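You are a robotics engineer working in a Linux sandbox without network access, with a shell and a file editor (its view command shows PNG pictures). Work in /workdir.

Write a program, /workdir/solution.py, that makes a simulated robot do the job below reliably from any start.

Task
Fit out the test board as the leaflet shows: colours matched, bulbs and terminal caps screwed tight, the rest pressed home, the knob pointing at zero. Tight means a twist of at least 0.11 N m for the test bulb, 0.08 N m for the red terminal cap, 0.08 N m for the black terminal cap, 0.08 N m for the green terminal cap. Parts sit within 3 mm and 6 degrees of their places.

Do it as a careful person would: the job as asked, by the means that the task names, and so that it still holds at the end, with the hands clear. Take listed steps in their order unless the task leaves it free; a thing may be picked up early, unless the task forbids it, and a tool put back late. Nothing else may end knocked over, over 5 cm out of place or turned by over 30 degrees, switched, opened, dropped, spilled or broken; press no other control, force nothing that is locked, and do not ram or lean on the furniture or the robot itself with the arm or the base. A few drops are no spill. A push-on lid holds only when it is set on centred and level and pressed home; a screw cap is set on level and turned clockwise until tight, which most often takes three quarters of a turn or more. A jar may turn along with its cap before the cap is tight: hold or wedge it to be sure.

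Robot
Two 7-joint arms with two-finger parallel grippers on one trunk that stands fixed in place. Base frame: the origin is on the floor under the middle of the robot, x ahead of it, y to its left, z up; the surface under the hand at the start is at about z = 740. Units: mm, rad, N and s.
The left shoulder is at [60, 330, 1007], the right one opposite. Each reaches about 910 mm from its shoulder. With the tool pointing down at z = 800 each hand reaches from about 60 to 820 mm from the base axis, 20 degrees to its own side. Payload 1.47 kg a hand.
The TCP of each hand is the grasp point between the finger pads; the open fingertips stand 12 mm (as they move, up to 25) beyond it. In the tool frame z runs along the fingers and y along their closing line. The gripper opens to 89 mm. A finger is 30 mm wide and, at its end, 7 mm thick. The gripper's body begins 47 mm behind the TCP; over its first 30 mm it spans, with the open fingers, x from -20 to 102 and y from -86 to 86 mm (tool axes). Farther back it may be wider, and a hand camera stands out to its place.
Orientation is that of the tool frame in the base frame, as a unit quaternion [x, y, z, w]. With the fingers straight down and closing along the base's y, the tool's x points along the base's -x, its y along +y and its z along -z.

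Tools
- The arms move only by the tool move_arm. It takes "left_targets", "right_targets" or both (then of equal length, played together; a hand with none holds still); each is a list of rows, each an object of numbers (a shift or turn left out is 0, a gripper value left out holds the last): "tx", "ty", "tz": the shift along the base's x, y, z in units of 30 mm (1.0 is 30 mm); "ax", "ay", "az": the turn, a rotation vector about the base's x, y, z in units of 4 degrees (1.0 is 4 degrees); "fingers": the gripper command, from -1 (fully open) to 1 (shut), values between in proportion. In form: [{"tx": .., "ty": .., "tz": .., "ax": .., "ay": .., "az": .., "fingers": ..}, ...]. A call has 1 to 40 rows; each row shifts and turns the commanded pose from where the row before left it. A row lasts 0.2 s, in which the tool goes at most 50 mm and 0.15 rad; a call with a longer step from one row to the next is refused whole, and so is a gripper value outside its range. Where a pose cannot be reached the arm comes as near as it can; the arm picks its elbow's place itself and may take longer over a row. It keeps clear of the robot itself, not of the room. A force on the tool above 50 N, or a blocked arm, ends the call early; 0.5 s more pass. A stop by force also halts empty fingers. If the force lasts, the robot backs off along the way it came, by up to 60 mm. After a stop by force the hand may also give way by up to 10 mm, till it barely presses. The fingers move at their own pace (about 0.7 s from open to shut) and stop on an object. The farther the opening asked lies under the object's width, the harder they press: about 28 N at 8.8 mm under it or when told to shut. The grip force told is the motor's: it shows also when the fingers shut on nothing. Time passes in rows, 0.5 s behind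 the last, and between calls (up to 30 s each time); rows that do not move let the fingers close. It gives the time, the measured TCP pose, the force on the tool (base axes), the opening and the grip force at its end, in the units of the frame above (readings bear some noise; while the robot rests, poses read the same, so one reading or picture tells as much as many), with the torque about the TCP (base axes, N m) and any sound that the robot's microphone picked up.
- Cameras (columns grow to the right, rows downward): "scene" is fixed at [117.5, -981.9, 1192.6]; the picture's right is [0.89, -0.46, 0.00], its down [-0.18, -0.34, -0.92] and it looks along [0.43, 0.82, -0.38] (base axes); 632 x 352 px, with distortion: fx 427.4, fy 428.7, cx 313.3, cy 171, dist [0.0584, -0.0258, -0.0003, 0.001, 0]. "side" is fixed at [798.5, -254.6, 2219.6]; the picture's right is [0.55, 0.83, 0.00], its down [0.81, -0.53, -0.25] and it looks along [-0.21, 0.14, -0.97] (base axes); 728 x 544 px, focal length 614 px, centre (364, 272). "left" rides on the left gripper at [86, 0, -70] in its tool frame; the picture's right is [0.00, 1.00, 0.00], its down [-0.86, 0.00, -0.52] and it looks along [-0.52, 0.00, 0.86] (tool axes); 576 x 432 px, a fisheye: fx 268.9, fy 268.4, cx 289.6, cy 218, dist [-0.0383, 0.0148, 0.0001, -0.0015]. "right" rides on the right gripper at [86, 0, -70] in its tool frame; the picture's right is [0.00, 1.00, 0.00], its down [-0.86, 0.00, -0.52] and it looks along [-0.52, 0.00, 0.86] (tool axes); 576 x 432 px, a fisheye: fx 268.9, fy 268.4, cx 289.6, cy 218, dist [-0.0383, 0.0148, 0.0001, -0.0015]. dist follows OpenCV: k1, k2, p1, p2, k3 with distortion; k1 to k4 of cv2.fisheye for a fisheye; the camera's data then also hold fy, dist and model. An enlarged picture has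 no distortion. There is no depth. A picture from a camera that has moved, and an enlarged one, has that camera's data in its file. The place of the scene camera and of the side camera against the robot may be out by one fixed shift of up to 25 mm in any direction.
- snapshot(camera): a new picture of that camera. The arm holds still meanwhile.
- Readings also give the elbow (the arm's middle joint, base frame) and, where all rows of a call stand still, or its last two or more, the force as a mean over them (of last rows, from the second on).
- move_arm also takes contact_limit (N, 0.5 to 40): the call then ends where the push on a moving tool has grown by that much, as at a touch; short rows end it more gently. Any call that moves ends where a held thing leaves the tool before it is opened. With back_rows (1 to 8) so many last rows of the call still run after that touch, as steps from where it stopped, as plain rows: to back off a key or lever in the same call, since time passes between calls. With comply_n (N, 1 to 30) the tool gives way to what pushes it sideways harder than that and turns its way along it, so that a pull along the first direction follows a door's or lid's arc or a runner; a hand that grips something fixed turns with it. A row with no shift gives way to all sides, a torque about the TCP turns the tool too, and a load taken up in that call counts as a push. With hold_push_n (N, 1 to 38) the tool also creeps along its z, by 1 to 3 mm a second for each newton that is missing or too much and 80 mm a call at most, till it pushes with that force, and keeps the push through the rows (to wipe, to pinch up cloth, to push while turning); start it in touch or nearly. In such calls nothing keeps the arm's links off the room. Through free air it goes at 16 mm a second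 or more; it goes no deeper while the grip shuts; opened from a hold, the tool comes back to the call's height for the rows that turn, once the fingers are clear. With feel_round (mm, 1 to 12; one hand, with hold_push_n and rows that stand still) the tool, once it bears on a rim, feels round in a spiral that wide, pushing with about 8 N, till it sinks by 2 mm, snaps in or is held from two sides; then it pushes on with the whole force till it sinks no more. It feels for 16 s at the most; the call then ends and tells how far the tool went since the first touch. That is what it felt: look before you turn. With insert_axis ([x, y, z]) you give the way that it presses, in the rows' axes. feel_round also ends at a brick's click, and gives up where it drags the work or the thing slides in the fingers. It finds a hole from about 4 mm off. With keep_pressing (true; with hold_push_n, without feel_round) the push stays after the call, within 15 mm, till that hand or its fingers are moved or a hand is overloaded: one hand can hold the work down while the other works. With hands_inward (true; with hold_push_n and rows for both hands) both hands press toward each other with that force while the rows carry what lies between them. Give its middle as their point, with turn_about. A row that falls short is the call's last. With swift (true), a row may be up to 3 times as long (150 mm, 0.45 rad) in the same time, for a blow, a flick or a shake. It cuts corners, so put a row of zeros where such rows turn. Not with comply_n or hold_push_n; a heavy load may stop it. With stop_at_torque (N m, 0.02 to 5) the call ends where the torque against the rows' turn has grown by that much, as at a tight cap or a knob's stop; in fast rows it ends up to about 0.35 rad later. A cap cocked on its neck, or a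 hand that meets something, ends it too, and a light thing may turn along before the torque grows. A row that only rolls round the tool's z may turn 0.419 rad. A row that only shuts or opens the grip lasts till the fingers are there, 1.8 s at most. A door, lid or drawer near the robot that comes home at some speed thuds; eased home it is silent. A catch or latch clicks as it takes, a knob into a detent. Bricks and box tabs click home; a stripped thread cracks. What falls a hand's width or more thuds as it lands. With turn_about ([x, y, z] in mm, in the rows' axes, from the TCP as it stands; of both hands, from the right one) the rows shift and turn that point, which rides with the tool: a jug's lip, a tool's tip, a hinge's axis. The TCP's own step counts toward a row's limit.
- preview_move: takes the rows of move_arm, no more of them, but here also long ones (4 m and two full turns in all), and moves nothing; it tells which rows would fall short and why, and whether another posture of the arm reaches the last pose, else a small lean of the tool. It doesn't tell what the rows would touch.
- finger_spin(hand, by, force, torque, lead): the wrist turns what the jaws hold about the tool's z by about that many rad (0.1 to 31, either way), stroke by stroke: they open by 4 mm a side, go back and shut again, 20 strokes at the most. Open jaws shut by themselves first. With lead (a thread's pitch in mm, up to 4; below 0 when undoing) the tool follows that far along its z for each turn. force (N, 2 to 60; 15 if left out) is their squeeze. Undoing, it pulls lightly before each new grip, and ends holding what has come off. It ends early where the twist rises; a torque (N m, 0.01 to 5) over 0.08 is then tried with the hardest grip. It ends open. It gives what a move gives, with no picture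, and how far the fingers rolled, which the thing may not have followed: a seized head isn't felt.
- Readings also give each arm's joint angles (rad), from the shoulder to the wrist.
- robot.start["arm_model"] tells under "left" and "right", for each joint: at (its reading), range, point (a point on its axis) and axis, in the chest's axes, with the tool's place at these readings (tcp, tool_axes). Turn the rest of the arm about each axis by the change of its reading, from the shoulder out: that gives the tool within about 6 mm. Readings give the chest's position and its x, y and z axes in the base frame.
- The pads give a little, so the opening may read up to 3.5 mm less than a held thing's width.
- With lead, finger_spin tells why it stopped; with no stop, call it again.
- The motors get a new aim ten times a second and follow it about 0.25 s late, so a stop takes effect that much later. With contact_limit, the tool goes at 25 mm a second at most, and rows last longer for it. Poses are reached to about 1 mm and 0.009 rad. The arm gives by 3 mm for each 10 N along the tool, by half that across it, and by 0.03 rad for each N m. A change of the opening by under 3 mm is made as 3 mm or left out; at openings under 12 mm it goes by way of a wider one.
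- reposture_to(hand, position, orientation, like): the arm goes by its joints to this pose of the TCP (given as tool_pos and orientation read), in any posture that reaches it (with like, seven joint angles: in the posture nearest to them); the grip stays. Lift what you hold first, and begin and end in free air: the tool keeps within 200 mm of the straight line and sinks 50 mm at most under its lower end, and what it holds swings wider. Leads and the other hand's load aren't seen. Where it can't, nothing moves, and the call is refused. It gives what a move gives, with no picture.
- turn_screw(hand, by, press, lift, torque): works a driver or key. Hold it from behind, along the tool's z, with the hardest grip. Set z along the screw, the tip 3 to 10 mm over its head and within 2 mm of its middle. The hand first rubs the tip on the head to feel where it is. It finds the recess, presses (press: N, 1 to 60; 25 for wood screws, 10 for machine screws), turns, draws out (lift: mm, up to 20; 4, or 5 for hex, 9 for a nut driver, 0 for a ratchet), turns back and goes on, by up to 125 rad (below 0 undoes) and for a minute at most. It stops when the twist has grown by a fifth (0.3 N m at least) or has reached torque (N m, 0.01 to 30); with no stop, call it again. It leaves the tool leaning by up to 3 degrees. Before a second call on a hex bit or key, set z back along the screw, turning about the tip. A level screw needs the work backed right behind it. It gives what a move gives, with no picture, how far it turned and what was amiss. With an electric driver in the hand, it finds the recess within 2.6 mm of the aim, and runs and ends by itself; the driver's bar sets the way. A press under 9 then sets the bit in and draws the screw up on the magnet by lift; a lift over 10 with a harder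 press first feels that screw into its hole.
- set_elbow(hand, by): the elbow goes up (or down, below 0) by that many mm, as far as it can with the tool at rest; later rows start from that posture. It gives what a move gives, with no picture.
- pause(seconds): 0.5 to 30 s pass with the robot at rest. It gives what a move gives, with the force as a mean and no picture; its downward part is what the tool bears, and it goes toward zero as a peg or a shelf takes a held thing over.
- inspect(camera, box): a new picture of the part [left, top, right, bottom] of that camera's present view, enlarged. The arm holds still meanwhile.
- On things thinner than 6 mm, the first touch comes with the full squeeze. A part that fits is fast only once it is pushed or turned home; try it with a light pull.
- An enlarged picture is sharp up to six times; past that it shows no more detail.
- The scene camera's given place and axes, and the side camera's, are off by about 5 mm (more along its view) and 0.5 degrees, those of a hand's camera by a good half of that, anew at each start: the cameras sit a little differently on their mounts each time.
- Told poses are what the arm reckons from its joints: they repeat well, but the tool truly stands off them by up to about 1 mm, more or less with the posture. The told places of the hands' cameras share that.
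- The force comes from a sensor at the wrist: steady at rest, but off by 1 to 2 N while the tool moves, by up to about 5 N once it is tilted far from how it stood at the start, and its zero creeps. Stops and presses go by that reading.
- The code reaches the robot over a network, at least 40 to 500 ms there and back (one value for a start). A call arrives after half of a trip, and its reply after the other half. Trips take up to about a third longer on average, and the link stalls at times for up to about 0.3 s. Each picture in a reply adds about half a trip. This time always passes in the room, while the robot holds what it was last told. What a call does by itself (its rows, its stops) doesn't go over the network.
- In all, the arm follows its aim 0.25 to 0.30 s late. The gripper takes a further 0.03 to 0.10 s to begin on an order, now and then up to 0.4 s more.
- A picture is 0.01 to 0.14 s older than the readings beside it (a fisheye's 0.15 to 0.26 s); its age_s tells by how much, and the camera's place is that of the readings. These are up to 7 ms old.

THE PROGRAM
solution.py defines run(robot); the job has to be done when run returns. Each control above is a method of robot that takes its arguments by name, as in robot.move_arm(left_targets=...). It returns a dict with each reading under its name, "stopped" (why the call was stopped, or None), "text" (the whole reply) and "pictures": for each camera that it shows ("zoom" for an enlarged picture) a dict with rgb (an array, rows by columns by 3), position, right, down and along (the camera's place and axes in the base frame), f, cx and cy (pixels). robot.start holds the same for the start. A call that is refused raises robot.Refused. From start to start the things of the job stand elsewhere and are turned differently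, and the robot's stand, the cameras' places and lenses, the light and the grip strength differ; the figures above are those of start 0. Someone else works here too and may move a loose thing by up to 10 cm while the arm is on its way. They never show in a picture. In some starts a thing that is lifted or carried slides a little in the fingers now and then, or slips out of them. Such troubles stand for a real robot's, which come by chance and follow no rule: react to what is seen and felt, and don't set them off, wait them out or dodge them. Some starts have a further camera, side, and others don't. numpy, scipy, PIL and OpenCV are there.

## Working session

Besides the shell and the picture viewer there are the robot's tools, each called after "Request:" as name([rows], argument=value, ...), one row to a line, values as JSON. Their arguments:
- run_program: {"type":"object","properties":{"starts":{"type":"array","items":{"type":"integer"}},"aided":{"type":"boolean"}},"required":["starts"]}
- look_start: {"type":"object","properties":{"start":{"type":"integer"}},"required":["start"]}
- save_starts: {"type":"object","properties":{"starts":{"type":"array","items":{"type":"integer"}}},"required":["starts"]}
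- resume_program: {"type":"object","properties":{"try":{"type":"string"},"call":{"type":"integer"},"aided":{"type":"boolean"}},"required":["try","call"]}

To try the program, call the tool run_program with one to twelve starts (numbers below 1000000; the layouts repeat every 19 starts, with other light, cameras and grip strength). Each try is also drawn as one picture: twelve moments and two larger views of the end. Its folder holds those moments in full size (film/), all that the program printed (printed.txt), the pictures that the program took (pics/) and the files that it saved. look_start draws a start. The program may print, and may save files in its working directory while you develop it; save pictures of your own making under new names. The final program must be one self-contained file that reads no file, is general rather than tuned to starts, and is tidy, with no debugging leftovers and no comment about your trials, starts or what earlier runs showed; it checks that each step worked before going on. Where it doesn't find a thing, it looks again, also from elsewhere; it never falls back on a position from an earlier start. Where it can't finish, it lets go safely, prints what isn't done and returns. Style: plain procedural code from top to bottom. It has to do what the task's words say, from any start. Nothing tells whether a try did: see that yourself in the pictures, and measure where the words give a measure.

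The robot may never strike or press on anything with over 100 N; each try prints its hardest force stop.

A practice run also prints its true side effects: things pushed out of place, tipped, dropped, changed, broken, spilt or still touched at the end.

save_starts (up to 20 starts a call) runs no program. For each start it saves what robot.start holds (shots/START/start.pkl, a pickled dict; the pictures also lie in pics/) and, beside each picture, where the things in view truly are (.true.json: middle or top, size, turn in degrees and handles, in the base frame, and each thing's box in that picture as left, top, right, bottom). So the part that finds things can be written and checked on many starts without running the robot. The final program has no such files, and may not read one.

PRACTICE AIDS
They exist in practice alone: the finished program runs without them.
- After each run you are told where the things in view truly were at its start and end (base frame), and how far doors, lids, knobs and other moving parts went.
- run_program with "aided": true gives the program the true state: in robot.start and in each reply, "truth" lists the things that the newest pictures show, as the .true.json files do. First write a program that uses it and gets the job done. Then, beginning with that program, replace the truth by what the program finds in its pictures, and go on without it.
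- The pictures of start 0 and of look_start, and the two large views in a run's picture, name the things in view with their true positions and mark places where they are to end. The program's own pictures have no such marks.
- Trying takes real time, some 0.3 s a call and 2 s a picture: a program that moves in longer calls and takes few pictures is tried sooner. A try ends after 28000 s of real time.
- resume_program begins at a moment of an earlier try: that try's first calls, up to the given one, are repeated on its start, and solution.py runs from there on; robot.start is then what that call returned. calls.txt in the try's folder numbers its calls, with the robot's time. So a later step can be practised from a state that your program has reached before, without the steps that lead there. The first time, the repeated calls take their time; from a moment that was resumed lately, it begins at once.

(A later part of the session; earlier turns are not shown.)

```bash
cd /workdir && cat dev/src/a_base.py dev/src/b_shapes.py
```

```text
"""Fits out the test board: fuses, bulbs, capacitors, links, knob, lenses, terminal caps.

The hand cameras survey the table and are trued up on the holes of the board. A part that stands
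upright is taken from above. A part that lies is picked up by one hand and passed to the other,
which takes it along its axis. What is out of reach for that is first laid down somewhere better.
Lengths are in mm, poses are 4 x 4 matrices in the base frame.
"""
import re
from functools import lru_cache
from itertools import islice, product
from types import SimpleNamespace

import cv2
import numpy as np
from scipy.optimize import least_squares, linear_sum_assignment
from scipy.spatial import ConvexHull
from scipy.spatial.distance import cdist
from scipy.spatial.transform import Rotation

HANDS = ("left", "right")
OTHER = {"left": "right", "right": "left"}
SIDE = {"left": 1, "right": -1}
X, Y, Z = np.eye(3)
OPEN = 89.0

world = SimpleNamespace()  # the robot, its last readings and all that is known of the table


class Setback(Exception):
    """A step did not work out; its part has to be looked for and tried again."""


# ---------------------------------------------------------------- poses

def unit(v):
    v = np.asarray(v, float)
    return v / np.maximum(np.linalg.norm(v, axis=-1, keepdims=True), 1e-9)


def heading(degrees):
    return np.array([np.cos(np.radians(degrees)), np.sin(np.radians(degrees)), 0.0])


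def pose(rotation=np.eye(3), position=(0, 0, 0)):
    result = np.eye(4)
    result[:3, :3], result[:3, 3] = rotation, position
    return result


def shift(vector):
    return pose(position=vector)


def turn(axis, degrees):
    return pose(Rotation.from_rotvec(np.radians(degrees) * np.asarray(axis, float)).as_matrix())


def frame(x, z, position=(0, 0, 0)):
    """The pose with this z axis whose x axis is nearest to the given one."""
    z = unit(z)
    y = unit(np.cross(z, x))
    return pose(np.column_stack([np.cross(y, z), y, z]), position)


def inverse(a):
    return pose(a[:3, :3].T, -a[:3, :3].T @ a[:3, 3])


def apply(a, points):
    return np.asarray(points, float) @ a[:3, :3].T + a[:3, 3]


def twist(a, b):
    """The rotation vector that turns pose a into pose b."""
    return Rotation.from_matrix(b[:3, :3] @ a[:3, :3].T).as_rotvec()


def apart(a, b):
    """Distance in mm and angle in degrees between two poses."""
    return np.linalg.norm(a[:3, 3] - b[:3, 3]), np.degrees(np.linalg.norm(twist(a, b)))


def close(a, b, distance, degrees):
    return bool(np.less(apart(a, b), (distance, degrees)).all())


# ---------------------------------------------------------------- the arms

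SHOULDER = {"left": np.array([60.0, 330, 1007]), "right": np.array([60.0, -330, 1007])}
UPPER_ARM = np.array([52.5, 0, 293])
FOREARM = np.array([-77.5, 0, 342.5])
WRIST = np.array([-76.0, 0, 247])
JOINT_RANGE = np.array([[-2.95, 2.95], [-1.92, 1.95], [-2.95, 2.95], [0.2, 2.9],
                        [-2.95, 2.95], [-1.55, 3.0], [-2.95, 2.95]])
FLANGE_TO_TOOL = np.diag([-1.0, -1, 1])


def rotations(axis, angles):
    angles = np.asarray(angles, float)
    result = np.zeros(angles.shape + (3, 3))
    i, j = (axis + 1) % 3, (axis + 2) % 3
    result[..., axis, axis] = 1
    result[..., i, i] = result[..., j, j] = np.cos(angles)
    result[..., j, i], result[..., i, j] = np.sin(angles), -np.sin(angles)
    return result


def elbow_and_wrist(hand, q):
    sign = -SIDE[hand]
    upper = rotations(2, sign * q[..., 0]) @ rotations(1, q[..., 1]) @ rotations(2, sign * q[..., 2])
    elbow = SHOULDER[hand] + upper @ UPPER_ARM
    return elbow, elbow + upper @ rotations(1, q[..., 3]) @ FOREARM


def tool_at(hand, q):
    links = [rotations(1, angle) if k % 2 else rotations(2, -SIDE[hand] * angle) for k, angle in enumerate(q)]
    link6 = np.linalg.multi_dot(links[:6])
    return pose(link6 @ links[6] @ FLANGE_TO_TOOL, elbow_and_wrist(hand, q)[1] + link6 @ WRIST)


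def wrap(angle):
    return (angle + np.pi) % (2 * np.pi) - np.pi


def postures(hand, goal):
    """All joint angles that reach a tool pose, sampled along the last joint."""
    sign = -SIDE[hand]
    q7 = np.arange(-2.8, 2.8, 0.025)
    link6 = goal[:3, :3] @ FLANGE_TO_TOOL @ rotations(2, -sign * q7)
    reach = goal[:3, 3] - link6 @ WRIST - SHOULDER[hand]
    upper, fore = np.linalg.norm(UPPER_ARM), np.linalg.norm(FOREARM)
    cosine = ((reach ** 2).sum(1) - upper ** 2 - fore ** 2) / (2 * upper * fore)
    q4 = np.arccos(np.clip(cosine, -1, 1)) + np.arctan2(*UPPER_ARM[::2]) - np.arctan2(*FOREARM[::2])
    in4 = rotations(1, -q4) @ UPPER_ARM + FOREARM
    in6 = np.einsum("nji,nj->ni", link6, reach)
    sine = -in6[:, 1] / in4[:, 0]
    possible = (np.abs(cosine) < 0.98) & (np.abs(sine) < 1)
    q7, q4, in4, in6, sine, link6 = (a[possible] for a in (q7, q4, in4, in6, sine, link6))
    found = []
    for q5 in (np.arcsin(sine), wrap(np.pi - np.arcsin(sine))):
        q6 = wrap(np.arctan2(in4[:, 0] * np.cos(q5), in4[:, 2]) - np.arctan2(in6[:, 0], in6[:, 2]))
        link3 = link6 @ rotations(1, -q6) @ rotations(2, -q5) @ rotations(1, -q4)
        for way in (1, -1):
            q1 = np.arctan2(way * link3[:, 1, 2], way * link3[:, 0, 2])
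            q2 = way * np.arccos(np.clip(link3[:, 2, 2], -1, 1))
            q3 = np.arctan2(way * link3[:, 2, 1], -way * link3[:, 2, 0])
            found.append(np.column_stack([sign * q1, q2, sign * q3, q4, sign * q5, q6, q7]))
    q = np.vstack(found)
    return q[((q > JOINT_RANGE[:, 0]) & (q < JOINT_RANGE[:, 1])).all(1)]


def strain(q):
    """How awkward a posture is: twisted links, a wound-up or straight wrist, a stretched arm."""
    return (0.6 * q[..., 2] ** 2 + 0.3 * q[..., 4] ** 2 + 4 * np.maximum(np.abs(q[..., 6]) - 2.3, 0) ** 2
            + 3 * np.maximum(0.9 - q[..., 3], 0) ** 2)


def posture(hand, goal, near=None):
    """The easiest joint angles, with the elbow up, that reach a tool pose; None if there are none."""
    if np.linalg.norm(apply(goal, -WRIST[2] * Z) - SHOULDER[hand]) > 725:
        return None
    q = postures(hand, goal)
    if near is not None:
        q = q[np.abs(q[:, 6] - near[6]) < 1.5]
    if not len(q):
        return None
    cost = strain(q) - elbow_and_wrist(hand, q)[0][:, 2] / 150
    return q[cost.argmin()] if strain(q[cost.argmin()]) < 2.2 else None


# ---------------------------------------------------------------- shapes, made of convex solids

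def solid(points, colour=None):
    """The convex hull of the points, with its planes and its edges and the two faces at each."""
    points = np.asarray(points, float)
    hull = ConvexHull(points)
    ends, faces = [], []
    for face, (corners, neighbours) in enumerate(zip(hull.simplices, hull.neighbors)):
        for k, neighbour in enumerate(neighbours):
            normals = hull.equations[[face, neighbour], :3]
            if face < neighbour and normals[0] @ normals[1] < 0.9999:
                ends.append(points[np.delete(corners, k)])
                faces.append(normals)
    return SimpleNamespace(points=points[hull.vertices], planes=np.unique(hull.equations.round(4), axis=0),
                           triangles=points[hull.simplices], ends=np.array(ends), faces=np.array(faces),
                           colour=colour)


def box(x, y, z):
    return np.array(list(product(x, y, z)), float)


def lathe(profile, y=0.0, sides=24):
    """Points of a round body about an axis along z; the profile lists radius and height."""
    return np.array([r * heading(360 * k / sides) + [0, y, z] for r, z in profile for k in range(sides)])


def surface(solids, spacing):
    """Points all over the solids, about that far apart."""
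    points = []
    for a, b, c in np.vstack([s.triangles for s in solids]):
        count = int(max(np.linalg.norm(b - a), np.linalg.norm(c - a), np.linalg.norm(c - b)) / spacing) + 2
        i, j = np.triu_indices(count)
        points.append(a + np.outer(i, b - c) / (count - 1) + np.outer(j, c - a) / (count - 1))
    points = np.vstack(points)
    return points[np.unique((points / spacing).round(), axis=0, return_index=True)[1]]


def tip(width):
    """How far the fingertips stand beyond the TCP at this opening."""
    return np.sqrt(55 ** 2 - (width / 2 - 9) ** 2) - 29.9


@lru_cache(None)
def finger_solids(width):
    inner, end = width / 2, tip(width)
    knuckle, level = 50 + 0.41 * width, -32 - 0.41 * width
    link = [(inner + 2, end - 40), (inner + 18, end - 42), (knuckle, level), (knuckle, level - 18), (15, -70)]
    finger = [box((-15, 15), (inner, inner + 7.5), (end - 40, end)),
              box((-8, 8), (inner + 7, inner + 13), (end - 42, end - 10)),
              np.array([(x, y, z) for x in (-13, 13) for y, z in link])]
    return [solid(points * [1, side, 1]) for points in finger for side in (1, -1)]


PALM = [solid(np.vstack([box((-21, 30), (-53, 53), (-47, -75)), lathe([(42, -120), (42, -160)], sides=8)])),
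        solid(box((-57, -28), (-14, 14), (-78, -122))),
        solid(np.vstack([box((70, 112), (-17, 17), (-64, -100)), box((30, 40), (-17, 17), (-110, -150))]))]

PALM_POINTS = surface(PALM, 8.0)


@lru_cache(None)
def pad_points(width):
    return surface(finger_solids(width)[:4], 2.5)


@lru_cache(None)
def hand_points(width):
    """The hand's surface in the tool frame: dense at the fingers, sparser behind them."""
    return np.vstack([pad_points(width), surface(finger_solids(width)[4:], 6.0), PALM_POINTS])


def edge_samples(solids):
    """Points about a millimetre apart on all edges, with direction, the faces beside them and their solid."""
    rows = []
    for number, body in enumerate(solids):
        for (a, b), faces in zip(body.ends, body.faces):
            length = np.linalg.norm(b - a)
            count = max(round(length), 1)
            rows += [np.r_[a + (b - a) * (k + 0.5) / count, unit(b - a), faces.ravel(), length / count, number]
                     for k in range(count)]
    rows = np.array(rows)
    return SimpleNamespace(points=rows[:, :3], along=rows[:, 3:6], faces=rows[:, 6:12].reshape(-1, 2, 3),
                           length=rows[:, 12], solid=rows[:, 13].astype(int))


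# ---------------------------------------------------------------- the parts and the board
# A part's z runs up its axis from the face that meets its seat; its pins lie along its y.

def make_kind(name, family, solids, shank, hold, rim, waists, lying=90):
    """Heights on the axis: a hand that passes the part on keeps under shank, one that sets it in comes down to
    hold, one that only moves it takes a waist. At rim above its seat it may first meet it."""
    corners = np.vstack([s.points for s in solids])
    low, high = corners.min(0), corners.max(0)
    return SimpleNamespace(name=name, family=family, solids=solids, colour=solids[0].colour, corners=corners,
                           points=surface(solids, 1.8), edges=edge_samples(solids), lying=lying,
                           shank=shank, hold=hold, rim=rim, waists=waists, round=family not in ("fuse", "link"),
                           small=high[2] < 20, bottom=low[2], top=high[2], middle=(low + high) / 2,
                           radius=np.linalg.norm(corners - (low + high) / 2, axis=1).max())


def pins(radius, length, spacing, colour):
    profile = [(0.45 * radius, -length), (radius, radius - length), (radius, 1)]
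    return [solid(lathe(profile, y, 10), colour) for y in (-spacing, spacing)]


def arc(centre, radius, height, first=0, step=14):
    """The profile of a dome about a point on the axis, from that many degrees above its widest part."""
    return [(radius * np.cos(a), centre + height * np.sin(a)) for a in np.radians(np.arange(first, 90.1, step))]


def slab(x, y, z, rounding):
    """A box about the z axis with rounded edges."""
    core = box((rounding - x, x - rounding), (rounding - y, y - rounding), (z[0] + rounding, z[1] - rounding))
    ball = lathe(arc(0, rounding, rounding, -90, 30), sides=12)
    return np.unique((core[:, None] + ball).reshape(-1, 3).round(6), axis=0)


FUSE = make_kind("fuse", "fuse",
                 [solid(slab(12, 27, (0, 9), 1.8), "white"), solid(slab(7, 21, (6, 24), 3), "white")]
                 + [solid(box((-0.75, 0.75), (y - 4, y + 4), (-12, 1)), "brass") for y in (-15, 15)],
                 shank=9, hold=11, rim=12, waists=[4.5], lying=108)
BULB = make_kind("bulb", "bulb",
                 [solid(lathe(arc(51.8, 22.7, 22.9, -42) + [(12.5, 28)]), "white"),
                  solid(lathe([(13, 23), (14, 31)]), "white"), solid(lathe([(4, 0), (13, 4.5), (13, 24)]), "metal")],
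                 shank=22, hold=44, rim=21, waists=[52, 10], lying=79)
LINK = make_kind("link", "link", [solid(slab(6, 14.5, (0, 22), 3), "black")] + pins(2, 12, 9.5, "metal"),
                 shank=9, hold=4, rim=12, waists=[11, 6, 16])
CAPACITORS = [make_kind(colour + " capacitor", "capacitor",
                        [solid(lathe([(r - 0.5, 0), (r, 0.8), (r, top - 1.2), (r - 1.2, top)]), colour)]
                        + pins(1.5, 9, 6, "brass"), shank=top - 26, hold=top - 24, rim=9, waists=[top / 2, 9, top - 9])
              for colour, r, top in (("black", 12.5, 46), ("yellow", 13.5, 50), ("blue", 15, 52), ("red", 16, 56))]
KNOB = make_kind("knob", "knob", [solid(lathe([(16, 0), (16, 17.2), (13.8, 18.8)]), "black")],
                 shank=7, hold=4, rim=10.5, waists=[9])
LENSES = [make_kind(colour + " lens", "lens", [solid(lathe([(8.5, 0)] + arc(11.2, 8.5, 5)), colour)],
                    shank=3, hold=2.5, rim=8.3, waists=[5]) for colour in ("orange", "green")]
CAPS = [make_kind(colour + " terminal cap", "cap", [solid(lathe([(9.4, 0), (9.4, 17), (8.6, 18)]), colour)],
                  shank=7, hold=5, rim=11.5, waists=[9]) for colour in ("red", "black", "green")]
KINDS = [FUSE, BULB, *CAPACITORS, LINK, KNOB, *LENSES, *CAPS]

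# The board's frame lies in the middle of its face, x away from the robot.
BOARD_HEIGHT = 32.0
COLUMNS = (148, 92, 36, -20)
LINK_HOLES = {"OUT": -77.5, "IN": -58.5}

# The leaflet's steps in their order: the kind of part and its pose on the board.
STEPS = ([(FUSE, shift([72, y, 18]) @ turn(Z, 90)) for y in (-90, -145)]
         + [(BULB, shift([74, y, 6.5])) for y in (140, 60)]
         + [(kind, shift([6, y, 14.1])) for kind, y in zip(CAPACITORS, COLUMNS)]
         + [(LINK, shift([LINK_HOLES[way], y, 16.4]) @ turn(Z, 90)) for way, y in zip(("OUT", "IN", "IN", "OUT"), COLUMNS)]
         + [(KNOB, shift([-8, -94, 4.5]))]
         + [(kind, shift([x, -156, 3])) for kind, x in zip(LENSES, (12, -26))]
         + [(kind, shift([-74, y, 10])) for kind, y in zip(CAPS, (-72, -116, -160))])

HOLES = np.array([(x, y, 16.45) for x in (-49, -68, -87) for y in COLUMNS]
                 + [(6, y + side, 14.15) for side in (-6, 6) for y in COLUMNS])

BOARD_BODIES = ([box((-114, 114), (-184, 184), (-BOARD_HEIGHT, 0)), box((50, 98), (-44, 4), (0, 12))]
                + [box((-11, 11), (183 * side, 207 * side), (-BOARD_HEIGHT, -26)) for side in (-1, 1)]
                + [box((-96, -40), (y - 9, y + 9), (0, 16)) for y in COLUMNS]
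                + [box((42, 102), (y - 15, y + 15), (0, 18)) for y in (-90, -145)]
                + [lathe([(radius, 0), (radius, height)], y) + x * X for x, y, radius, height in
                   [(6, y, 17, 14) for y in COLUMNS] + [(74, y, 22, 27.5) for y in (140, 60)]
                   + [(-8, -94, 4, 15), (12, -156, 6, 11.5), (-26, -156, 6, 11.5)]
                   + [(-74, y, r, h) for y in (-72, -116, -160) for r, h in ((11, 10), (3, 21.5))]])
```

```bash
cd /workdir && cat dev/src/c_motion.py dev/src/d_views.py
```

```text
# ---------------------------------------------------------------- keeping clear of things

CELL = 2.0
MAP_CORNER = np.array([0.0, -900])
MAP_SHAPE = (620, 900)
ROOMY = 12  # clearance for travelling
ARM_RADIUS = 70


def cells(points):
    index = ((np.asarray(points)[..., :2] - MAP_CORNER) / CELL).round().astype(int)
    return np.clip(index[..., 0], 0, MAP_SHAPE[0] - 1), np.clip(index[..., 1], 0, MAP_SHAPE[1] - 1)


def redraw(without=()):
    """Renews the map of heights from the fixtures and from the parts that are not in a hand."""
    heights = world.fixtures.copy()
    for part in world.parts:
        if part.pose is not None and not any(part is other for other in without):
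            points = apply(part.pose, part.kind.points)
            np.maximum.at(heights, cells(points), points[:, 2])
    world.heights = {0: heights}


def heights(margin):
    """The map of heights with every thing grown by a margin; fingers may graze the bare table."""
    if margin not in world.heights:
        size = 2 * int(margin / CELL) + 1
        kernel = cv2.getStructuringElement(cv2.MORPH_ELLIPSE if margin <= ROOMY else cv2.MORPH_RECT, (size, size))
        grown = cv2.dilate(world.heights[0], kernel)
        world.heights[margin] = grown + margin * ((grown > world.table + 0.5) | (margin >= ROOMY))
    return world.heights[margin]


def free(points, margin):
    return (points[:, 2] > heights(margin)[cells(points)]).all()


def outline(hand, width=None):
    """Points of a hand and of what it holds, in the tool frame."""
    points = hand_points(round(max(opening(hand), 0) if width is None else width))
    part = world.held[hand]
    return points if part is None else np.vstack([points, apply(part.grip[hand], part.kind.points[::4])])


def arm_points(hand, place, q):
    """Points along the middle of an arm, from its foot to its flange."""
    joints = [SHOULDER[hand] - 260 * Z, SHOULDER[hand], *elbow_and_wrist(hand, q), apply(place, -190 * Z)]
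    return np.vstack([np.linspace(a, b, 6) for a, b in zip(joints, joints[1:])])


def fits(hand, place, q, points, margin):
    """Whether hand and arm keep off the table's things and off the arm's own foot."""
    arm, hand_in_base = arm_points(hand, place, q), apply(place, points)
    return (free(hand_in_base, margin) and free(arm[12:], ARM_RADIUS)
            and cdist(hand_in_base[::12], arm[:12]).min() > ARM_RADIUS + 25)


def gap_between_arms(first, second):
    """Each of the two is given as the points of its hand and the points along its arm."""
    return min(cdist(first[0], second[0]).min(), cdist(first[0], second[1]).min() - ARM_RADIUS,
               cdist(first[1], second[0]).min() - ARM_RADIUS, cdist(first[1], second[1]).min() - 2 * ARM_RADIUS)


def limb(hand, place, q, points):
    return apply(place, points[::12]), arm_points(hand, place, q)


# ---------------------------------------------------------------- moving

def call(name, **arguments):
    try:
        reply = getattr(world.robot, name)(**arguments)
    except world.robot.Refused as refusal:
        log("refused", name, refusal)  #DBG
        raise Setback(f"{name} was refused: {refusal}") from None
    if "left_tool_pos" in reply:
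        world.readings = reply
    for line in re.findall(r"heard:(.*)", reply["text"]):
        world.sounds += re.findall(r"[a-z]+", line)
    record(name, arguments, reply)  #DBG
    return reply


def tool(hand):
    return pose(Rotation.from_quat(world.readings[hand + "_orientation"]).as_matrix(),
                world.readings[hand + "_tool_pos"])


def joints(hand):
    return np.array(world.readings[hand + "_joint angles"])


def opening(hand):
    return world.readings[hand + "_width"]


def finger_command(width):
    return float(np.clip(1 - 2 * width / OPEN, -1, 1))


def set_fingers(hand, width):
    call("move_arm", **{hand + "_targets": [{"fingers": finger_command(width)}]})
    return opening(hand)


def between(start, goal, step):
    """Poses on the straight way to a goal, no more than a step or a row's turn apart."""
    distance, angle = apart(start, goal)
    swing = twist(start, goal)
    return [pose(Rotation.from_rotvec(t * swing).as_matrix() @ start[:3, :3], (1 - t) * start[:3, 3] + t * goal[:3, 3])
            for t in np.linspace(0, 1, int(max(distance / step, angle / 7)) + 2)[1:]]


def follow(hand, way, **options):
    """Moves through the poses and lets the arm settle. Returns why it was stopped, or None."""
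    rows = [dict(zip(("tx", "ty", "tz", "ax", "ay", "az"),
                     np.r_[(b[:3, 3] - a[:3, 3]) / 30, np.degrees(twist(a, b)) / 4].tolist()))
            for a, b in zip([tool(hand)] + way, way)] + [{}, {}]
    for first in range(0, len(rows), 40):
        stopped = call("move_arm", **{hand + "_targets": rows[first:first + 40]}, **options)["stopped"]
        if stopped:
            return stopped
    return None


def straight(hand, goal, step=30.0):
    return follow(hand, between(tool(hand), goal, step))


def approach(hand, goal, along, limit=5, slowly=5):
    """Goes to a pose along a direction, the last millimetres slowly, and stops at a touch.

    Returns how far short of the pose it is.
    """
    distance = (goal - tool(hand))[:3, 3] @ along
    lined_up, near = (shift(-back * along) @ goal for back in (max(distance - 15, slowly), slowly))
    way = between(tool(hand), lined_up, 5) + between(lined_up, near, 5) + between(near, goal, 1.3)
    follow(hand, way, contact_limit=limit)
    return (goal - tool(hand))[:3, 3] @ along


def swing(hand, goal, q):
    """Moves by the joints to a pose, in parts if the arm finds no way at once. Returns why it stopped, or None."""
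    log("swing", hand, goal[:3, 3], "dq", q - joints(hand))  #DBG
    for parts in (1, 4, 9):
        stops = [(tool_at(hand, stop), stop) for stop in np.linspace(joints(hand), q, parts + 1)[1:-1]]
        try:
            for place, like in stops + [(goal, q)]:
                stopped = call("reposture_to", hand=hand, position=place[:3, 3].tolist(), like=like.tolist(),
                               orientation=Rotation.from_matrix(place[:3, :3]).as_quat().tolist())["stopped"]
                if stopped:
                    return stopped
            return None
        except Setback:
            continue
    return "no way was found"


def passable(hand, way, margin):
    """Whether a hand can pass through these poses and postures while the other holds still.

    With no margin given, only the other arm is in question, as on the way straight up.
    """
    points, other = outline(hand), OTHER[hand]
    still = limb(other, tool(other), joints(other), outline(other))
    least_gap = min(35, gap_between_arms(limb(hand, tool(hand), joints(hand), points), still) - 3)
    return (all(margin is None or fits(hand, place, q, points, margin) for place, q in way)
            and all(gap_between_arms(limb(hand, place, q, points), still) > least_gap for place, q in way))


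def can_slide(hand, start, goal, margin):
    """Whether the straight way is clear; start and goal are a pose and its posture each."""
    way = between(start[0], goal[0], 15)
    return passable(hand, list(zip(way, np.linspace(start[1], goal[1], len(way) + 1)[1:])), margin)


def can_swing(hand, start, goal):
    """Whether the even move of all joints is clear, and keeps so near the line that the arm will take it."""
    count = int((np.abs(goal[1] - start[1]) * [700, 700, 700, 600, 300, 300, 130]).max() / 20) + 3
    way = [(tool_at(hand, q), q) for q in np.linspace(start[1], goal[1], count)]
    track = np.array([place[:3, 3] for place, _ in way])
    return (np.linalg.norm(track - np.linspace(track[0], track[-1], count), axis=1).max() < 160
            and track[:, 2].min() > track[[0, -1], 2].min() - 30 and passable(hand, way, ROOMY))


def raised(hand, stop, level):
    """A pose and its posture lifted to a level, and drawn toward the shoulder if the arm needs that."""
    place, q = stop
    inward = unit((SHOULDER[hand] - place[:3, 3]) * [1, 1, 0])
    for back in (0, 30, 70, 120) if level > place[2, 3] + 5 else ():
        lifted = shift((level - place[2, 3]) * Z + back * inward) @ place
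        lifted_q = posture(hand, lifted, q)
        if lifted_q is not None:
            return lifted, lifted_q
    return stop


def detours(hand, start, goal):
    """Yields lists of stops between two others: none, one midway on the line or by the joints, one by the shoulder."""
    yield []
    q = (start[1] + goal[1]) / 2
    on_line = pose(tool_at(hand, q)[:3, :3], (start[0][:3, 3] + goal[0][:3, 3]) / 2)
    for place, near in ((on_line, q), (beside_shoulder(hand, 35), None), (beside_shoulder(hand, 0), None)):
        if posture(hand, place, near) is not None:
            yield [(place, posture(hand, place, near))]
    yield [(tool_at(hand, q), q)]


def next_leg(hand, goal):
    """The first leg of a clear way to a goal: the pose, and the posture if it is to go by the joints.

    Short ways go straight. Others go up, across by the joints, perhaps by way of a further stop, and down.
    """
    here, ideal = (tool(hand), joints(hand)), posture(hand, tool(hand), joints(hand))
    end = goal, posture(hand, goal, here[1])
    short = (end[1] is not None and apart(here[0], goal)[1] < 30 and np.linalg.norm((goal - here[0])[:2, 3]) < 260
             and can_slide(hand, here, end, ROOMY if np.linalg.norm((goal - here[0])[:2, 3]) > 40 else 2))
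    if short and (ideal is None or np.abs(ideal - here[1]).max() < 0.7 or not free(apply(here[0], outline(hand)), 40)):
        return goal, None
    end = goal, posture(hand, goal)
    ways = []
    for rise in (0, 150, 200, 250, 300) if end[1] is not None else ():
        up, over = (raised(hand, stop, world.table + rise) for stop in (here, end))
        ways += [(number, rise, up, stops + [over]) for number, stops in enumerate(detours(hand, up, over))]
    for _, _, up, stops in sorted(ways, key=lambda way: way[:2]):
        if (all(can_swing(hand, a, b) for a, b in zip([up] + stops, stops))
                and can_slide(hand, stops[-1], end, 2) and can_slide(hand, here, up, None)):
            return stops[0] if up is here else (up[0], None)
    return (goal, None) if short else None


def travel(hand, goal, width=None):
    """Takes a hand through free air to a goal, with the other hand out of the way if need be."""
    if width is not None and abs(opening(hand) - width) > 2:
        set_fingers(hand, width)
    misses = 0
    for _ in range(8):
        leg = next_leg(hand, goal)
        if leg is None and world.held[OTHER[hand]] is None and not resting(OTHER[hand]) and goal is not REST[hand]:
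            rest(OTHER[hand])
            leg = next_leg(hand, goal)
        if leg is None:
            raise Setback("there is no clear way for the " + hand + " hand")
        if straight(hand, leg[0]) if leg[1] is None else swing(hand, *leg):
            raise Setback("the " + hand + " hand was stopped on its way")
        if close(tool(hand), goal, 3, 1.5):
            return
        misses += not close(tool(hand), leg[0], 3, 1.5)
        if misses > 1:
            break
    raise Setback("the " + hand + " hand did not get there")


def beside_shoulder(hand, bearing):
    outward = heading(SIDE[hand] * bearing)
    return frame(outward, -Z, SHOULDER[hand] + 370 * outward)


REST = {hand: beside_shoulder(hand, 35) for hand in HANDS}
RESTING_LIMB = {hand: limb(hand, REST[hand], posture(hand, REST[hand]), hand_points(round(OPEN))) for hand in HANDS}


def resting(hand):
    return apart(tool(hand), REST[hand])[0] < 20


def rest(hand):
    if not resting(hand):
        travel(hand, REST[hand])


# ---------------------------------------------------------------- pictures

def camera_pose(picture):
    return frame(picture["right"], picture["along"], picture["position"])


def photo(hand, target, radius):
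    """An enlarged picture from a hand's camera of what lies within a radius round a point."""
    lens = world.robot.start["pictures"][hand]
    x, y, z = apply(inverse(tool(hand) @ world.mount[hand] @ world.mount_error[hand]), target)
    off_axis = np.arctan2(np.hypot(x, y), z)
    middle = [lens["cx"], lens["cy"]] + lens["f"] * off_axis * (1 + lens["dist"][0] * off_axis ** 2) * unit([x, y])
    half = np.clip(lens["f"] * np.arctan2(radius, np.linalg.norm([x, y, z])), 40, 150)
    middle = np.clip(middle, half, np.array(lens["rgb"].shape[1::-1]) - half)
    picture = call("inspect", camera=hand, box=[int(v) for v in np.r_[middle - half, middle + half]])["pictures"]["zoom"]
    view = SimpleNamespace(hand=hand, rgb=picture["rgb"], f=picture["f"], told=camera_pose(picture),
                           centre=np.array([picture["cx"], picture["cy"]]),
                           hands={h: (tool(h), max(round(opening(h)), 0)) for h in HANDS})
    record_view(view)  #DBG
    return view


def eye(view):
    return view.told @ world.mount_error[view.hand]


def project(view, points):
    local = apply(inverse(eye(view)), points)
    return view.f * local[..., :2] / np.maximum(local[..., 2:], 1.0) + view.centre


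def onto_level(view, pixels, level):
    """Where the rays of pixels meet a level plane."""
    camera, flat = eye(view), (np.asarray(pixels, float) - view.centre) / view.f
    rays = np.concatenate([flat, np.ones(flat.shape[:-1] + (1,))], -1) @ camera[:3, :3].T
    return camera[:3, 3] + rays * (level - camera[2, 3]) / rays[..., 2:]


def viewpoint(hand, target, direction, distance, outward, pitch):
    """The tool pose whose camera looks at a target along a direction, pitched off the tool's z."""
    place = frame(outward, direction) @ turn(Y, pitch)
    return shift(target - distance * unit(direction) - apply(place, world.mount[hand][:3, 3])) @ place


def look(target, radius, distance, direction=-Z, hands=HANDS, yaw=0):
    """Moves a camera to look at a point, as nearly along the direction as it can, and takes a picture."""
    choices = []
    for hand, tilt, side, spin, pitch in product(hands, (0, 14, 28, 42), range(0, 360, 45), (0, -50, 50), (14, 26, 2)):
        if tilt or not side:
            along = -Z * np.cos(np.radians(tilt)) + heading(side) * np.sin(np.radians(tilt))
            outward = apply(turn(Z, yaw + spin), target - SHOULDER[hand]) * [1, 1, 0]
            cost = (np.degrees(np.arccos(np.clip(along @ unit(direction), -1, 1))) + abs(spin) / 4 + abs(pitch - 14) / 4
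                    + np.linalg.norm(target - tool(hand)[:3, 3]) / 100)
            choices.append((cost, hand, along, outward, pitch))
    tried = 0
    for _, hand, along, outward, pitch in sorted(choices, key=lambda choice: choice[0]):
        place = viewpoint(hand, target, along, distance, outward, pitch)
        q = posture(hand, place)
        if q is not None and fits(hand, place, q, outline(hand, OPEN), ROOMY) and tried < 4:
            tried += 1
            try:
                travel(hand, place, OPEN)
                return photo(hand, target, radius)
            except Setback:
                log("look failed", target)  #DBG
    return None


def survey():
    """Pictures of the whole table from above, each place from two sides; each survey from other spots."""
    views, aside = [], 45 * heading(135 * world.surveys) * bool(world.surveys)
    world.surveys += 1
    for hand in HANDS:
        rest(OTHER[hand])
        for column, y in enumerate((80, 240, 400, 560)):
            for x in (320, 550, 780)[::1 if column % 2 == 0 else -1]:
                views.append(look(aside + [x, SIDE[hand] * y, world.table], 180, 370, hands=[hand]))
    return [view for view in views if view is not None]


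def begin(robot):
    """What is known before anything has been looked at: whatever stands far off may be tall."""
    world.robot, world.readings, world.sounds = robot, robot.start, []
    world.steps, world.parts, world.held = list(STEPS), [], dict.fromkeys(HANDS)
    world.to_look_at, world.failed_grasps, world.not_done = [], [], []
    world.surveys, world.survey_due = 0, False
    world.mount = {h: inverse(tool(h)) @ camera_pose(robot.start["pictures"][h]) for h in HANDS}
    world.mount_error = {h: np.eye(4) for h in HANDS}
    world.cast = dict.fromkeys(HANDS, (0.0, 0.0))
    world.table = 740.0
    x = MAP_CORNER[0] + CELL * np.arange(MAP_SHAPE[0])
    profile = np.interp(x, [560, 720, 860, 862], [100, 280, 280, 900])
    world.fixtures = np.tile(world.table + profile[:, None], (1, MAP_SHAPE[1])).astype(np.float32)
    redraw()
```

```bash
cd /workdir && cat dev/src/e_scene.py dev/src/f_fit.py
```

```text
# ---------------------------------------------------------------- colours

# Bounds of log(red / green), log(green / blue) and log brightness.
COLOURS = {"table": ((0.2, 0.56), (-0.05, 0.23), (0, 9)),
           "cream": ((-0.06, 0.12), (0.09, 0.3), (4.7, 9)),
           "wood": ((0.06, 0.42), (0.24, 0.7), (0, 9)),
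           "black": ((-0.16, 0.19), (-0.16, 0.19), (0, 4.9)),
           "white": ((-0.15, 0.18), (-0.15, 0.18), (4.55, 9)),
           "metal": ((-0.16, 0.2), (-0.16, 0.19), (0, 9)),
           "brass": ((-0.05, 0.55), (0.24, 2), (0, 9)),
           "red": ((0.56, 3), (-0.1, 0.42), (0, 9)),
           "orange": ((0.12, 1.2), (0.4, 3), (0, 9)),
           "yellow": ((-0.15, 0.24), (0.43, 3), (0, 9)),
           "green": ((-3, -0.22), (0.15, 2), (0, 9)),
           "blue": ((-2, -0.1), (-2, -0.12), (0, 9))}
TABLE_TONE = (0.37, 0.09)


def tones(view, rgb):
    red, green, blue = np.moveaxis(np.log(rgb[..., :3] + np.float32(4)), -1, 0)
    cast = world.cast[view.hand]
    return np.stack([red - green - cast[0], green - blue - cast[1], (red + green + blue) / 3], -1)


def likeness(tone, colour):
    """From 1, well within the colour's bounds, to -1, well outside them."""
    low, high = np.float32(COLOURS[colour]).T
    inside = np.minimum(tone - low, high - tone) / np.float32([0.05, 0.05, 0.15])
    return np.clip(np.minimum(np.minimum(inside[..., 0], inside[..., 1]), inside[..., 2]), -1, 1)


def balance_colours(views):
    """Measures each camera's colour cast on the table top."""
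    for hand in HANDS:
        world.cast[hand] = (0.0, 0.0)
        tone = np.vstack([tones(v, v.rgb[::8, ::8]).reshape(-1, 3) for v in views if v.hand == hand])
        world.cast[hand] = (np.median(tone[likeness(tone, "table") > 0, :2], axis=0) - TABLE_TONE).tolist()


def overhead(view, image, corner, shape, step, level):
    """A view's image laid onto a level grid whose rows run along x; NaN where it shows nothing."""
    lens = np.array([[view.f, 0, view.centre[0]], [0, view.f, view.centre[1]], [0, 0, 1]])
    grid = np.array([[0, step, corner[0]], [step, 0, corner[1]], [0, 0, level], [0, 0, 1]])
    return cv2.warpPerspective(np.float32(image), lens @ inverse(eye(view))[:3] @ grid, shape[::-1],
                               flags=cv2.INTER_LINEAR | cv2.WARP_INVERSE_MAP, borderValue=(np.nan,) * 4)


def mosaic(views, images, level, combine=np.add):
    """The views' images over the whole map: their mean, or their least or greatest; -1 where none shows."""
    total, count = np.zeros(MAP_SHAPE, np.float32), np.zeros(MAP_SHAPE, np.float32)
    for view, image in zip(views, images):
        layer = overhead(view, image, MAP_CORNER, MAP_SHAPE, CELL, level)
        shown = np.isfinite(layer)
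        total = np.where(shown, np.where(count > 0, combine(total, layer), layer), total)
        count += shown
    return np.where(count > 0, total / (np.maximum(count, 1) if combine is np.add else 1), -1)


def colour_mosaic(views, colour, level, combine=np.add):
    return mosaic(views, (likeness(tones(v, v.rgb), colour) for v in views), level, combine)


def patches(mask, least_area):
    """The connected patches of a map, largest first, each as its points' x and y."""
    count, labels, stats, _ = cv2.connectedComponentsWithStats(np.uint8(mask))
    return [np.float32(MAP_CORNER + CELL * np.argwhere(labels == k))
            for k in sorted(range(1, count), key=lambda k: -stats[k, 4]) if stats[k, 4] * CELL ** 2 >= least_area]


def paint(image, points, value):
    """Fills the convex hull of points given as column and row."""
    hull = cv2.convexHull(np.int32(np.clip(points, -8000, 8000) * 16))
    return cv2.fillConvexPoly(image, hull, value, shift=4)


def footprint(points):
    return paint(np.zeros(MAP_SHAPE, np.uint8), (points[:, 1::-1] - MAP_CORNER[::-1]) / CELL, 1) > 0


def opened(mask, size):
    return cv2.morphologyEx(np.uint8(mask), cv2.MORPH_OPEN, np.ones((size, size))) > 0


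# ---------------------------------------------------------------- the board and the cameras

def find_board(views):
    """Roughly: where a cream rectangle of the board's size fits best."""
    cream = np.float32(colour_mosaic(views, "cream", world.table + BOARD_HEIGHT))
    best = -np.inf
    for yaw in range(-20, 21, 2):
        pattern = np.zeros((200, 240), np.float32)
        for grow, value in ((14, -1), (0, 1)):
            corners = apply(turn(Z, yaw), box((-108 - grow, 108 + grow), (-178 - grow, 178 + grow), (0,)))
            paint(pattern, corners[:, 1::-1] / CELL + [120, 100], value)
        score = cv2.matchTemplate(cream, pattern, cv2.TM_CCORR)
        if score.max() > best:
            best, spot = score.max(), np.unravel_index(score.argmax(), score.shape)
            middle = MAP_CORNER + CELL * np.add(spot, [100, 120])
            world.board = shift([*middle, world.table + BOARD_HEIGHT]) @ turn(Z, yaw)


def peak(score):
    """Where a map is highest, to a fraction of a cell."""
    i, j = np.add(np.unravel_index(score[1:-1, 1:-1].argmax(), np.subtract(score.shape, 2)), 1)
    return [i, j] + np.clip([(a - c) / (2 * min(a + c - 2 * b, -1e-9))
                             for a, b, c in (score[i - 1:i + 2, j], score[i, j - 1:j + 2])], -1, 1)


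def find_holes(view, reach):
    """The board's empty holes in a view, as their numbers and pixels."""
    step, places, scores = 0.25, apply(world.board, HOLES), {}
    pattern = -np.float32(np.clip(2.2 - step * np.hypot(*np.mgrid[-18:19, -18:19]), 0, 0.4))
    count = int(reach / step)
    grey = view.rgb.mean(2)
    for number, place in enumerate(places):
        patch = overhead(view, grey, place[:2] - step * (count + 18), (2 * count + 37,) * 2, step, place[2])
        if np.isfinite(patch).all():
            scores[number] = cv2.matchTemplate(patch, pattern, cv2.TM_CCOEFF_NORMED)
    if len(scores) < 8:
        return [], []
    near = np.hypot(*(np.moveaxis(np.indices((2 * count + 1,) * 2), 0, -1) - peak(sum(scores.values()))).T).T < 8
    numbers = [n for n, score in scores.items() if score[near].max() > 0.6]
    spots = [places[n] + [*(step * (peak(np.where(near, scores[n], -1)) - count)), 0] for n in numbers]
    return numbers, project(view, np.reshape(spots, (-1, 3)))


def small_move(change):
    """The pose for three shifts in mm and a rotation vector in degrees."""
    return pose(Rotation.from_rotvec(np.radians(change[3:])).as_matrix(), change[:3])


def true_up(views):
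    """Fits the board's pose and the cameras' mounting errors to the holes; the arms may stand a little off."""
    rough, values = world.board, np.zeros(16)
    for reach in (10, 4):
        seen = [(view, *find_holes(view, reach)) for view in views]
        seen = [sight for sight in seen if len(sight[1]) >= 8]
        if min(sum(sight[0].hand == hand for sight in seen) for hand in HANDS) < 2:
            return False

        def misfit(values):
            world.board = rough @ small_move(np.r_[values[:3], 0, 0, values[3]])
            world.mount_error = {"left": small_move(values[4:10]), "right": small_move(values[10:16])}
            pixels = [(project(view, apply(world.board, HOLES[numbers]) + off) - spots).ravel() / 0.4
                      for (view, numbers, spots), off in zip(seen, values[16:].reshape(-1, 3))]
            return np.concatenate(pixels + [values[16:] / 0.4, values[2:3] / 0.7,
                                            values[4:16] / np.tile([3, 3, 3, 0.4, 0.4, 0.4], 2)])

        fit = least_squares(misfit, np.r_[values[:16], np.zeros(3 * len(seen))], loss="soft_l1", max_nfev=30)
        values, error = fit.x, np.median(np.abs(misfit(fit.x)))
        log("true_up", len(seen), sum(len(s[1]) for s in seen), error, world.board[:3, 3], values[3:16], np.abs(values[16:]).max())  #DBG
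    world.table = world.board[2, 3] - BOARD_HEIGHT
    return error < 1.5


# ---------------------------------------------------------------- the other fixtures

RACK_HEIGHT = 16.0
LEAFLET_HEIGHT = 275.0
LEAFLET_SLOPE = 2.2


def prism(corners, low, high):
    return np.array([(x, y, z) for x, y in corners for z in (low, high)])


def find_leaflet(views, on_table):
    """The ends of the leaflet's foot: the straight near edge of the large white patch, left end last."""
    white = colour_mosaic(views, "white", world.table, np.maximum) > 0
    bare = colour_mosaic(views, "table", world.table, np.maximum) > 0
    x = MAP_CORNER[0] + CELL * np.arange(MAP_SHAPE[0])[:, None]
    found = patches(opened(white & ~bare & on_table & (x > world.board[0, 3] + 120), 5), 15000)
    if not found:
        return None
    front = np.array([(found[0][found[0][:, 1] == y, 0].min(), y) for y in np.unique(found[0][:, 1])])
    lines = [np.polyfit(*front[[k, k + 40]].T[::-1], 1) for k in range(0, len(front) - 40, 3)]
    on_line = max((np.abs(np.polyval(line, front[:, 1]) - front[:, 0]) < 3 for line in lines), key=np.sum)
    line = np.polyfit(*front[on_line].T[::-1], 1)
    return np.array([[np.polyval(line, y), y, world.table] for y in front[on_line, 1][[0, -1]]])


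def map_fixtures(views):
    """Finds the table's edges, the racks and the leaflet, and draws them and the board into the map of heights."""
    table = patches(opened(colour_mosaic(views, "table", world.table) > 0.3, 5), 3000)
    (near, right), (far, left) = np.percentile(np.vstack(table), [0.02, 99.98], axis=0)
    world.table_top = box((near, far), (right, left), (world.table,))
    on_table = footprint(world.table_top)
    world.clutter = [apply(world.board, body) for body in BOARD_BODIES]
    rim = footprint(apply(world.board, box((-121, 121), (-191, 191), (0,))))
    wood = ~opened(colour_mosaic(views, "wood", world.table + RACK_HEIGHT - 1) < 0.4, 5)
    world.racks = []
    ground = np.moveaxis(np.indices(MAP_SHAPE), 0, -1) * CELL + MAP_CORNER
    fixtures = np.where(ground[..., 0] > far - 10, world.table + 900, world.table)
    foot = find_leaflet(views, on_table)
    if foot is not None:
        along, width = unit(foot[1] - foot[0]), np.linalg.norm(foot[1] - foot[0])
        leaflet = frame(np.cross(along, Z), Z, foot[0])
        back, across = np.moveaxis((ground - foot[0, :2]) @ leaflet[:2, :2], -1, 0)
        covered = (back > -2) & (across > -4) & (across < width + 4)
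        rise = np.clip(LEAFLET_SLOPE * (back + 4), 0, LEAFLET_HEIGHT)
        fixtures = np.maximum(fixtures, world.table + covered * rise)
        sheet = [(-2, 0), (LEAFLET_HEIGHT / LEAFLET_SLOPE, LEAFLET_HEIGHT), (230, LEAFLET_HEIGHT), (230, 0)]
        world.clutter.append(apply(leaflet, [(x, y, z) for x, z in sheet for y in (-4, width + 4)]))
        wood &= ~covered
    for patch in patches(opened(wood & on_table & ~rim, 15), 4000):
        world.racks.append(prism(cv2.boxPoints(cv2.minAreaRect(patch)), world.table, world.table + RACK_HEIGHT))
    for body in world.clutter[:len(BOARD_BODIES)] + world.racks:
        fixtures = np.maximum(fixtures, footprint(body) * body[:, 2].max())
    world.fixtures = np.float32(fixtures)
    log("table", near, far, right, left, "leaflet", None if foot is None else foot[:, :2].ravel(), "racks", [np.r_[r.mean(0)[:2], np.ptp(r, axis=0)[:2]] for r in world.racks])  #DBG
    redraw()


def get_bearings():
    """Surveys the table, finds the board, trues up the cameras on it and maps the fixtures. Gives the views."""
    views = survey()
    balance_colours(views)
    find_board(views)
    map_fixtures(views)
    close_ups = []
    for distance in (200, 250):
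        holes = apply(world.board, HOLES.mean(0))
        for hand in HANDS[::-1]:
            outward = unit((holes - SHOULDER[hand]) * [1, 1, 0])
            for yaw, lean in ((-110, 0 * Z), (-40, 0.5 * np.cross(outward, Z)), (0, 0.5 * outward), (110, 0 * Z)):
                close_ups.append(look(holes, 105, distance, lean - Z, [hand], yaw))
            rest(hand)
        if true_up(views + [view for view in close_ups if view is not None]):
            map_fixtures(views)
            return views
    raise Setback("the board was not found")


# ---------------------------------------------------------------- fitting a part's edges to pictures

PROFILE_STEP = 0.2
ROLLS = np.arange(-90, 90, 2)


def hidden(points, camera, body):
    """Which points a convex solid hides from a camera, all in the solid's frame."""
    height = points @ body.planes[:, :3].T + body.planes[:, 3] + 0.05
    rate = (camera - points) @ body.planes[:, :3].T + 1e-9
    crossing = -height / rate
    return np.where(rate < 0, crossing, 0).max(1) < np.where(rate > 0, crossing, 1).min(1)


def visible_edges(kind, place, view):
    """The numbers of the edge samples that a view shows, and which of those lie on a solid's outline."""
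    edges, camera = kind.edges, eye(view)[:3, 3]
    local = apply(inverse(place), camera)
    facing = np.einsum("nfk,nk->nf", edges.faces, local - edges.points) > 0
    rim = facing[:, 0] != facing[:, 1]
    crease = facing.all(1) & ((edges.faces[:, 0] * edges.faces[:, 1]).sum(1) < 0.75)
    chosen = np.flatnonzero(rim | crease)
    for number, body in enumerate(kind.solids):
        chosen = chosen[(edges.solid[chosen] == number) | ~hidden(edges.points[chosen], local, body)]
    for hand_pose, width in view.hands.values():
        if np.linalg.norm(hand_pose[:3, 3] - place[:3, 3]) < 200:
            for body in finger_solids(width):
                points = apply(inverse(hand_pose) @ place, edges.points[chosen])
                chosen = chosen[~hidden(points, apply(inverse(hand_pose), camera), body)]
    pixels = project(view, apply(place, edges.points[chosen]))
    chosen = chosen[((pixels > 4) & (pixels < np.array(view.rgb.shape[1::-1]) - 5)).all(1)]
    return chosen, rim[chosen]


def edge_profiles(kind, place, view, axes, reach):
    """For each visible edge sample: how it moves across its edge for small moves about the axes,
    how much the picture looks like that edge at each distance across, and its weight."""
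    chosen, rim = visible_edges(kind, place, view)
    count = int(reach / PROFILE_STEP)
    if len(chosen) < 5:
        return np.zeros((0, 6)), np.zeros((0, 2 * count + 1)), np.zeros(0)
    edges = kind.edges
    points = apply(place, edges.points[chosen])
    pixels = project(view, points)
    scale = view.f / apply(inverse(eye(view)), points)[:, 2:]
    along = project(view, apply(place, edges.points[chosen] + edges.along[chosen])) - pixels
    weight = edges.length[chosen] * np.minimum(np.linalg.norm(along / scale, axis=1), 1)
    along = unit(along)
    across = along[:, ::-1] * [1, -1]
    outward = project(view, apply(place, edges.points[chosen] + edges.faces[chosen].sum(1))) - pixels
    across *= np.where((across * outward).sum(1, keepdims=True) < 0, -1, 1)
    moves = [project(view, apply(axes @ small_move(change) @ inverse(axes), points)) - pixels for change in np.eye(6)]
    slopes = np.einsum("jnk,nk->nj", moves, across / scale)

    blur = max(0.2 * float(np.median(scale)), 0.8)
    smooth = cv2.GaussianBlur(np.float32(view.rgb), (0, 0), blur)
    line = pixels[:, None] + PROFILE_STEP * np.arange(-count, count + 1)[:, None] * (scale * across)[:, None]

    def tone_at(offset):
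        where = np.float32(line + offset[:, None])
        return tones(view, cv2.remap(smooth, where, None, cv2.INTER_LINEAR, borderMode=cv2.BORDER_REPLICATE))

    sharp, skew = (np.linalg.norm((tone_at(blur * way) - tone_at(-blur * way)) * [1.5, 1.5, 1], axis=-1)
                   for way in (across, along))
    crest = sharp / (cv2.dilate(sharp, np.ones((1, 7))) + 1e-6)
    score = crest ** 2 * sharp ** 2 / (sharp ** 2 + 2 * skew ** 2 + 0.07 ** 2)
    tone = tone_at(0 * across)
    step_out = np.r_[np.ones(7), 0, -np.ones(7)][None] / 14
    for number, body in enumerate(kind.solids):
        own = rim & (edges.solid[chosen] == number)
        if own.any():
            score[own] += cv2.filter2D(np.float64(likeness(tone[own], body.colour)), -1, step_out)
        if body.colour != kind.colour:
            weight[own] *= 1.5
    return slopes, score, weight


def refine(kind, place, sights, axes, spread):
    """The pose near this one whose edges fit the pictures best, and how well they fit.

    Each sight is a view and the pose, in that view, of the frame in which place and axes are given.
    The spread tells how far the pose may be off along and about the axes, in mm and degrees.
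    """
    random = np.random.default_rng(0)
    spread, total, fit = np.array(spread, float), np.zeros(6), 0.0
    for share in (1, 0.5, 0.2):
        reach = min(2.5 * share * (spread[:3].max() + spread[3:].max() / 3), 12) + 2
        slopes, score, weight = (np.concatenate(a) for a in zip(*(
            edge_profiles(kind, base @ place, view, base @ axes, reach) for view, base in sights)))
        if weight.sum() < 15:
            return place, 0.0
        weight, rows = weight / weight.sum(), np.arange(len(weight))
        mean, scatter = np.zeros(6), np.diag(spread * share)
        for softness in (0.6, 0.5, 0.4, 0.3, 0.3, 0.2, 0.2, 0.15):
            soft = cv2.GaussianBlur(score, (21, 1), softness * (0.5 + share) / PROFILE_STEP)
            trials = mean + random.standard_normal((900 if softness == 0.6 else 250, 6)) @ scatter.T
            columns = np.clip((trials @ slopes.T / PROFILE_STEP + soft.shape[1] / 2).astype(int), 0, soft.shape[1] - 1)
            fits_of_trials = soft[rows, columns] @ weight
            best = np.argsort(0.008 * (((total + trials) / spread) ** 2).sum(1) - fits_of_trials)[:25]
            scatter = np.linalg.cholesky(1.3 * np.cov(trials[best].T) + np.diag((0.01 * spread) ** 2))
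            mean, fit = trials[best[:12]].mean(0), fits_of_trials[best[:12]].mean()
        place, total = axes @ small_move(mean) @ inverse(axes) @ place, total + mean
    return place, float(fit)


def pin_scores(kind, place, view):
    """For each of the ROLLS of a capacitor: how much a view shows thin things just where its pins would be."""
    foot = apply(place, -4 * Z)
    zoom = 4 * apply(inverse(eye(view)), foot)[2] / view.f
    corner = project(view, foot) * zoom - 64
    crop = cv2.warpAffine(view.rgb, np.column_stack([zoom * np.eye(2), -corner]), (128, 128), borderMode=cv2.BORDER_REPLICATE)
    crop = cv2.GaussianBlur(crop, (0, 0), 0.8)
    odd = np.linalg.norm(tones(view, crop) - tones(view, cv2.medianBlur(crop, 35)), axis=-1)
    odd = np.float32(odd / (odd + 0.12))
    behind, scores = apply(inverse(place), eye(view)[:3, 3])[2] > 0, []
    for roll in ROLLS:
        body, *two_pins = (project(view, apply(place @ turn(Z, roll), s.points)) * zoom - corner - 4 for s in kind.solids)
        mask = paint(paint(np.zeros((120, 120), np.float32), two_pins[0], 1), two_pins[1], 1)
        if behind:
            paint(mask, body, 0)
        pattern = mask - cv2.GaussianBlur(mask, (0, 0), 6)
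        scores.append((cv2.matchTemplate(odd, pattern, cv2.TM_CCORR).max() - 0.04 * mask.sum()) / 16)
    return np.array(scores)


def find_pins(kind, place, views, doubt=np.inf):
    """A capacitor's pose rolled, and turned end for end if need be, so that its pins are where the views show them.

    The doubt tells by about how many degrees its roll may be off.
    """
    ends = [place, place @ shift(kind.top * Z) @ turn(X, 180)]
    scores = np.array([sum(pin_scores(kind, end, view) for view in views) for end in ends])
    end, roll = np.unravel_index((scores + [[1], [0]] - (ROLLS / doubt) ** 2).argmax(), scores.shape)
    log("    pins", scores.max(1), ROLLS[scores[0].argmax()], ROLLS[roll])  #DBG
    return ends[end] @ turn(Z, ROLLS[roll])


def aim_pointer(place, view):
    """The knob's pose turned about its axis so that its x follows the thin white line on its top."""
    x, y = np.mgrid[-20:20.1:0.2, -20:20.1:0.2]
    top = np.stack([x, y, np.full(x.shape, KNOB.top)], -1)
    grey = cv2.remap(np.float32(view.rgb.mean(2)), np.float32(project(view, apply(place, top))), None, cv2.INTER_LINEAR)
    thin = cv2.morphologyEx(grey, cv2.MORPH_TOPHAT, np.ones((25, 25))) * (np.hypot(x, y) < 14.5)
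    labels = cv2.connectedComponents(np.uint8(thin >= np.percentile(thin[np.hypot(x, y) < 10], 98) / 2))[1]
    line = top[labels == np.bincount(labels[np.hypot(x, y) < 10])[1:].argmax() + 1]
    along = np.linalg.eigh(np.cov(line.T))[1][:, -1]
    return place @ frame(along * np.sign(along @ line.mean(0)), Z)
```

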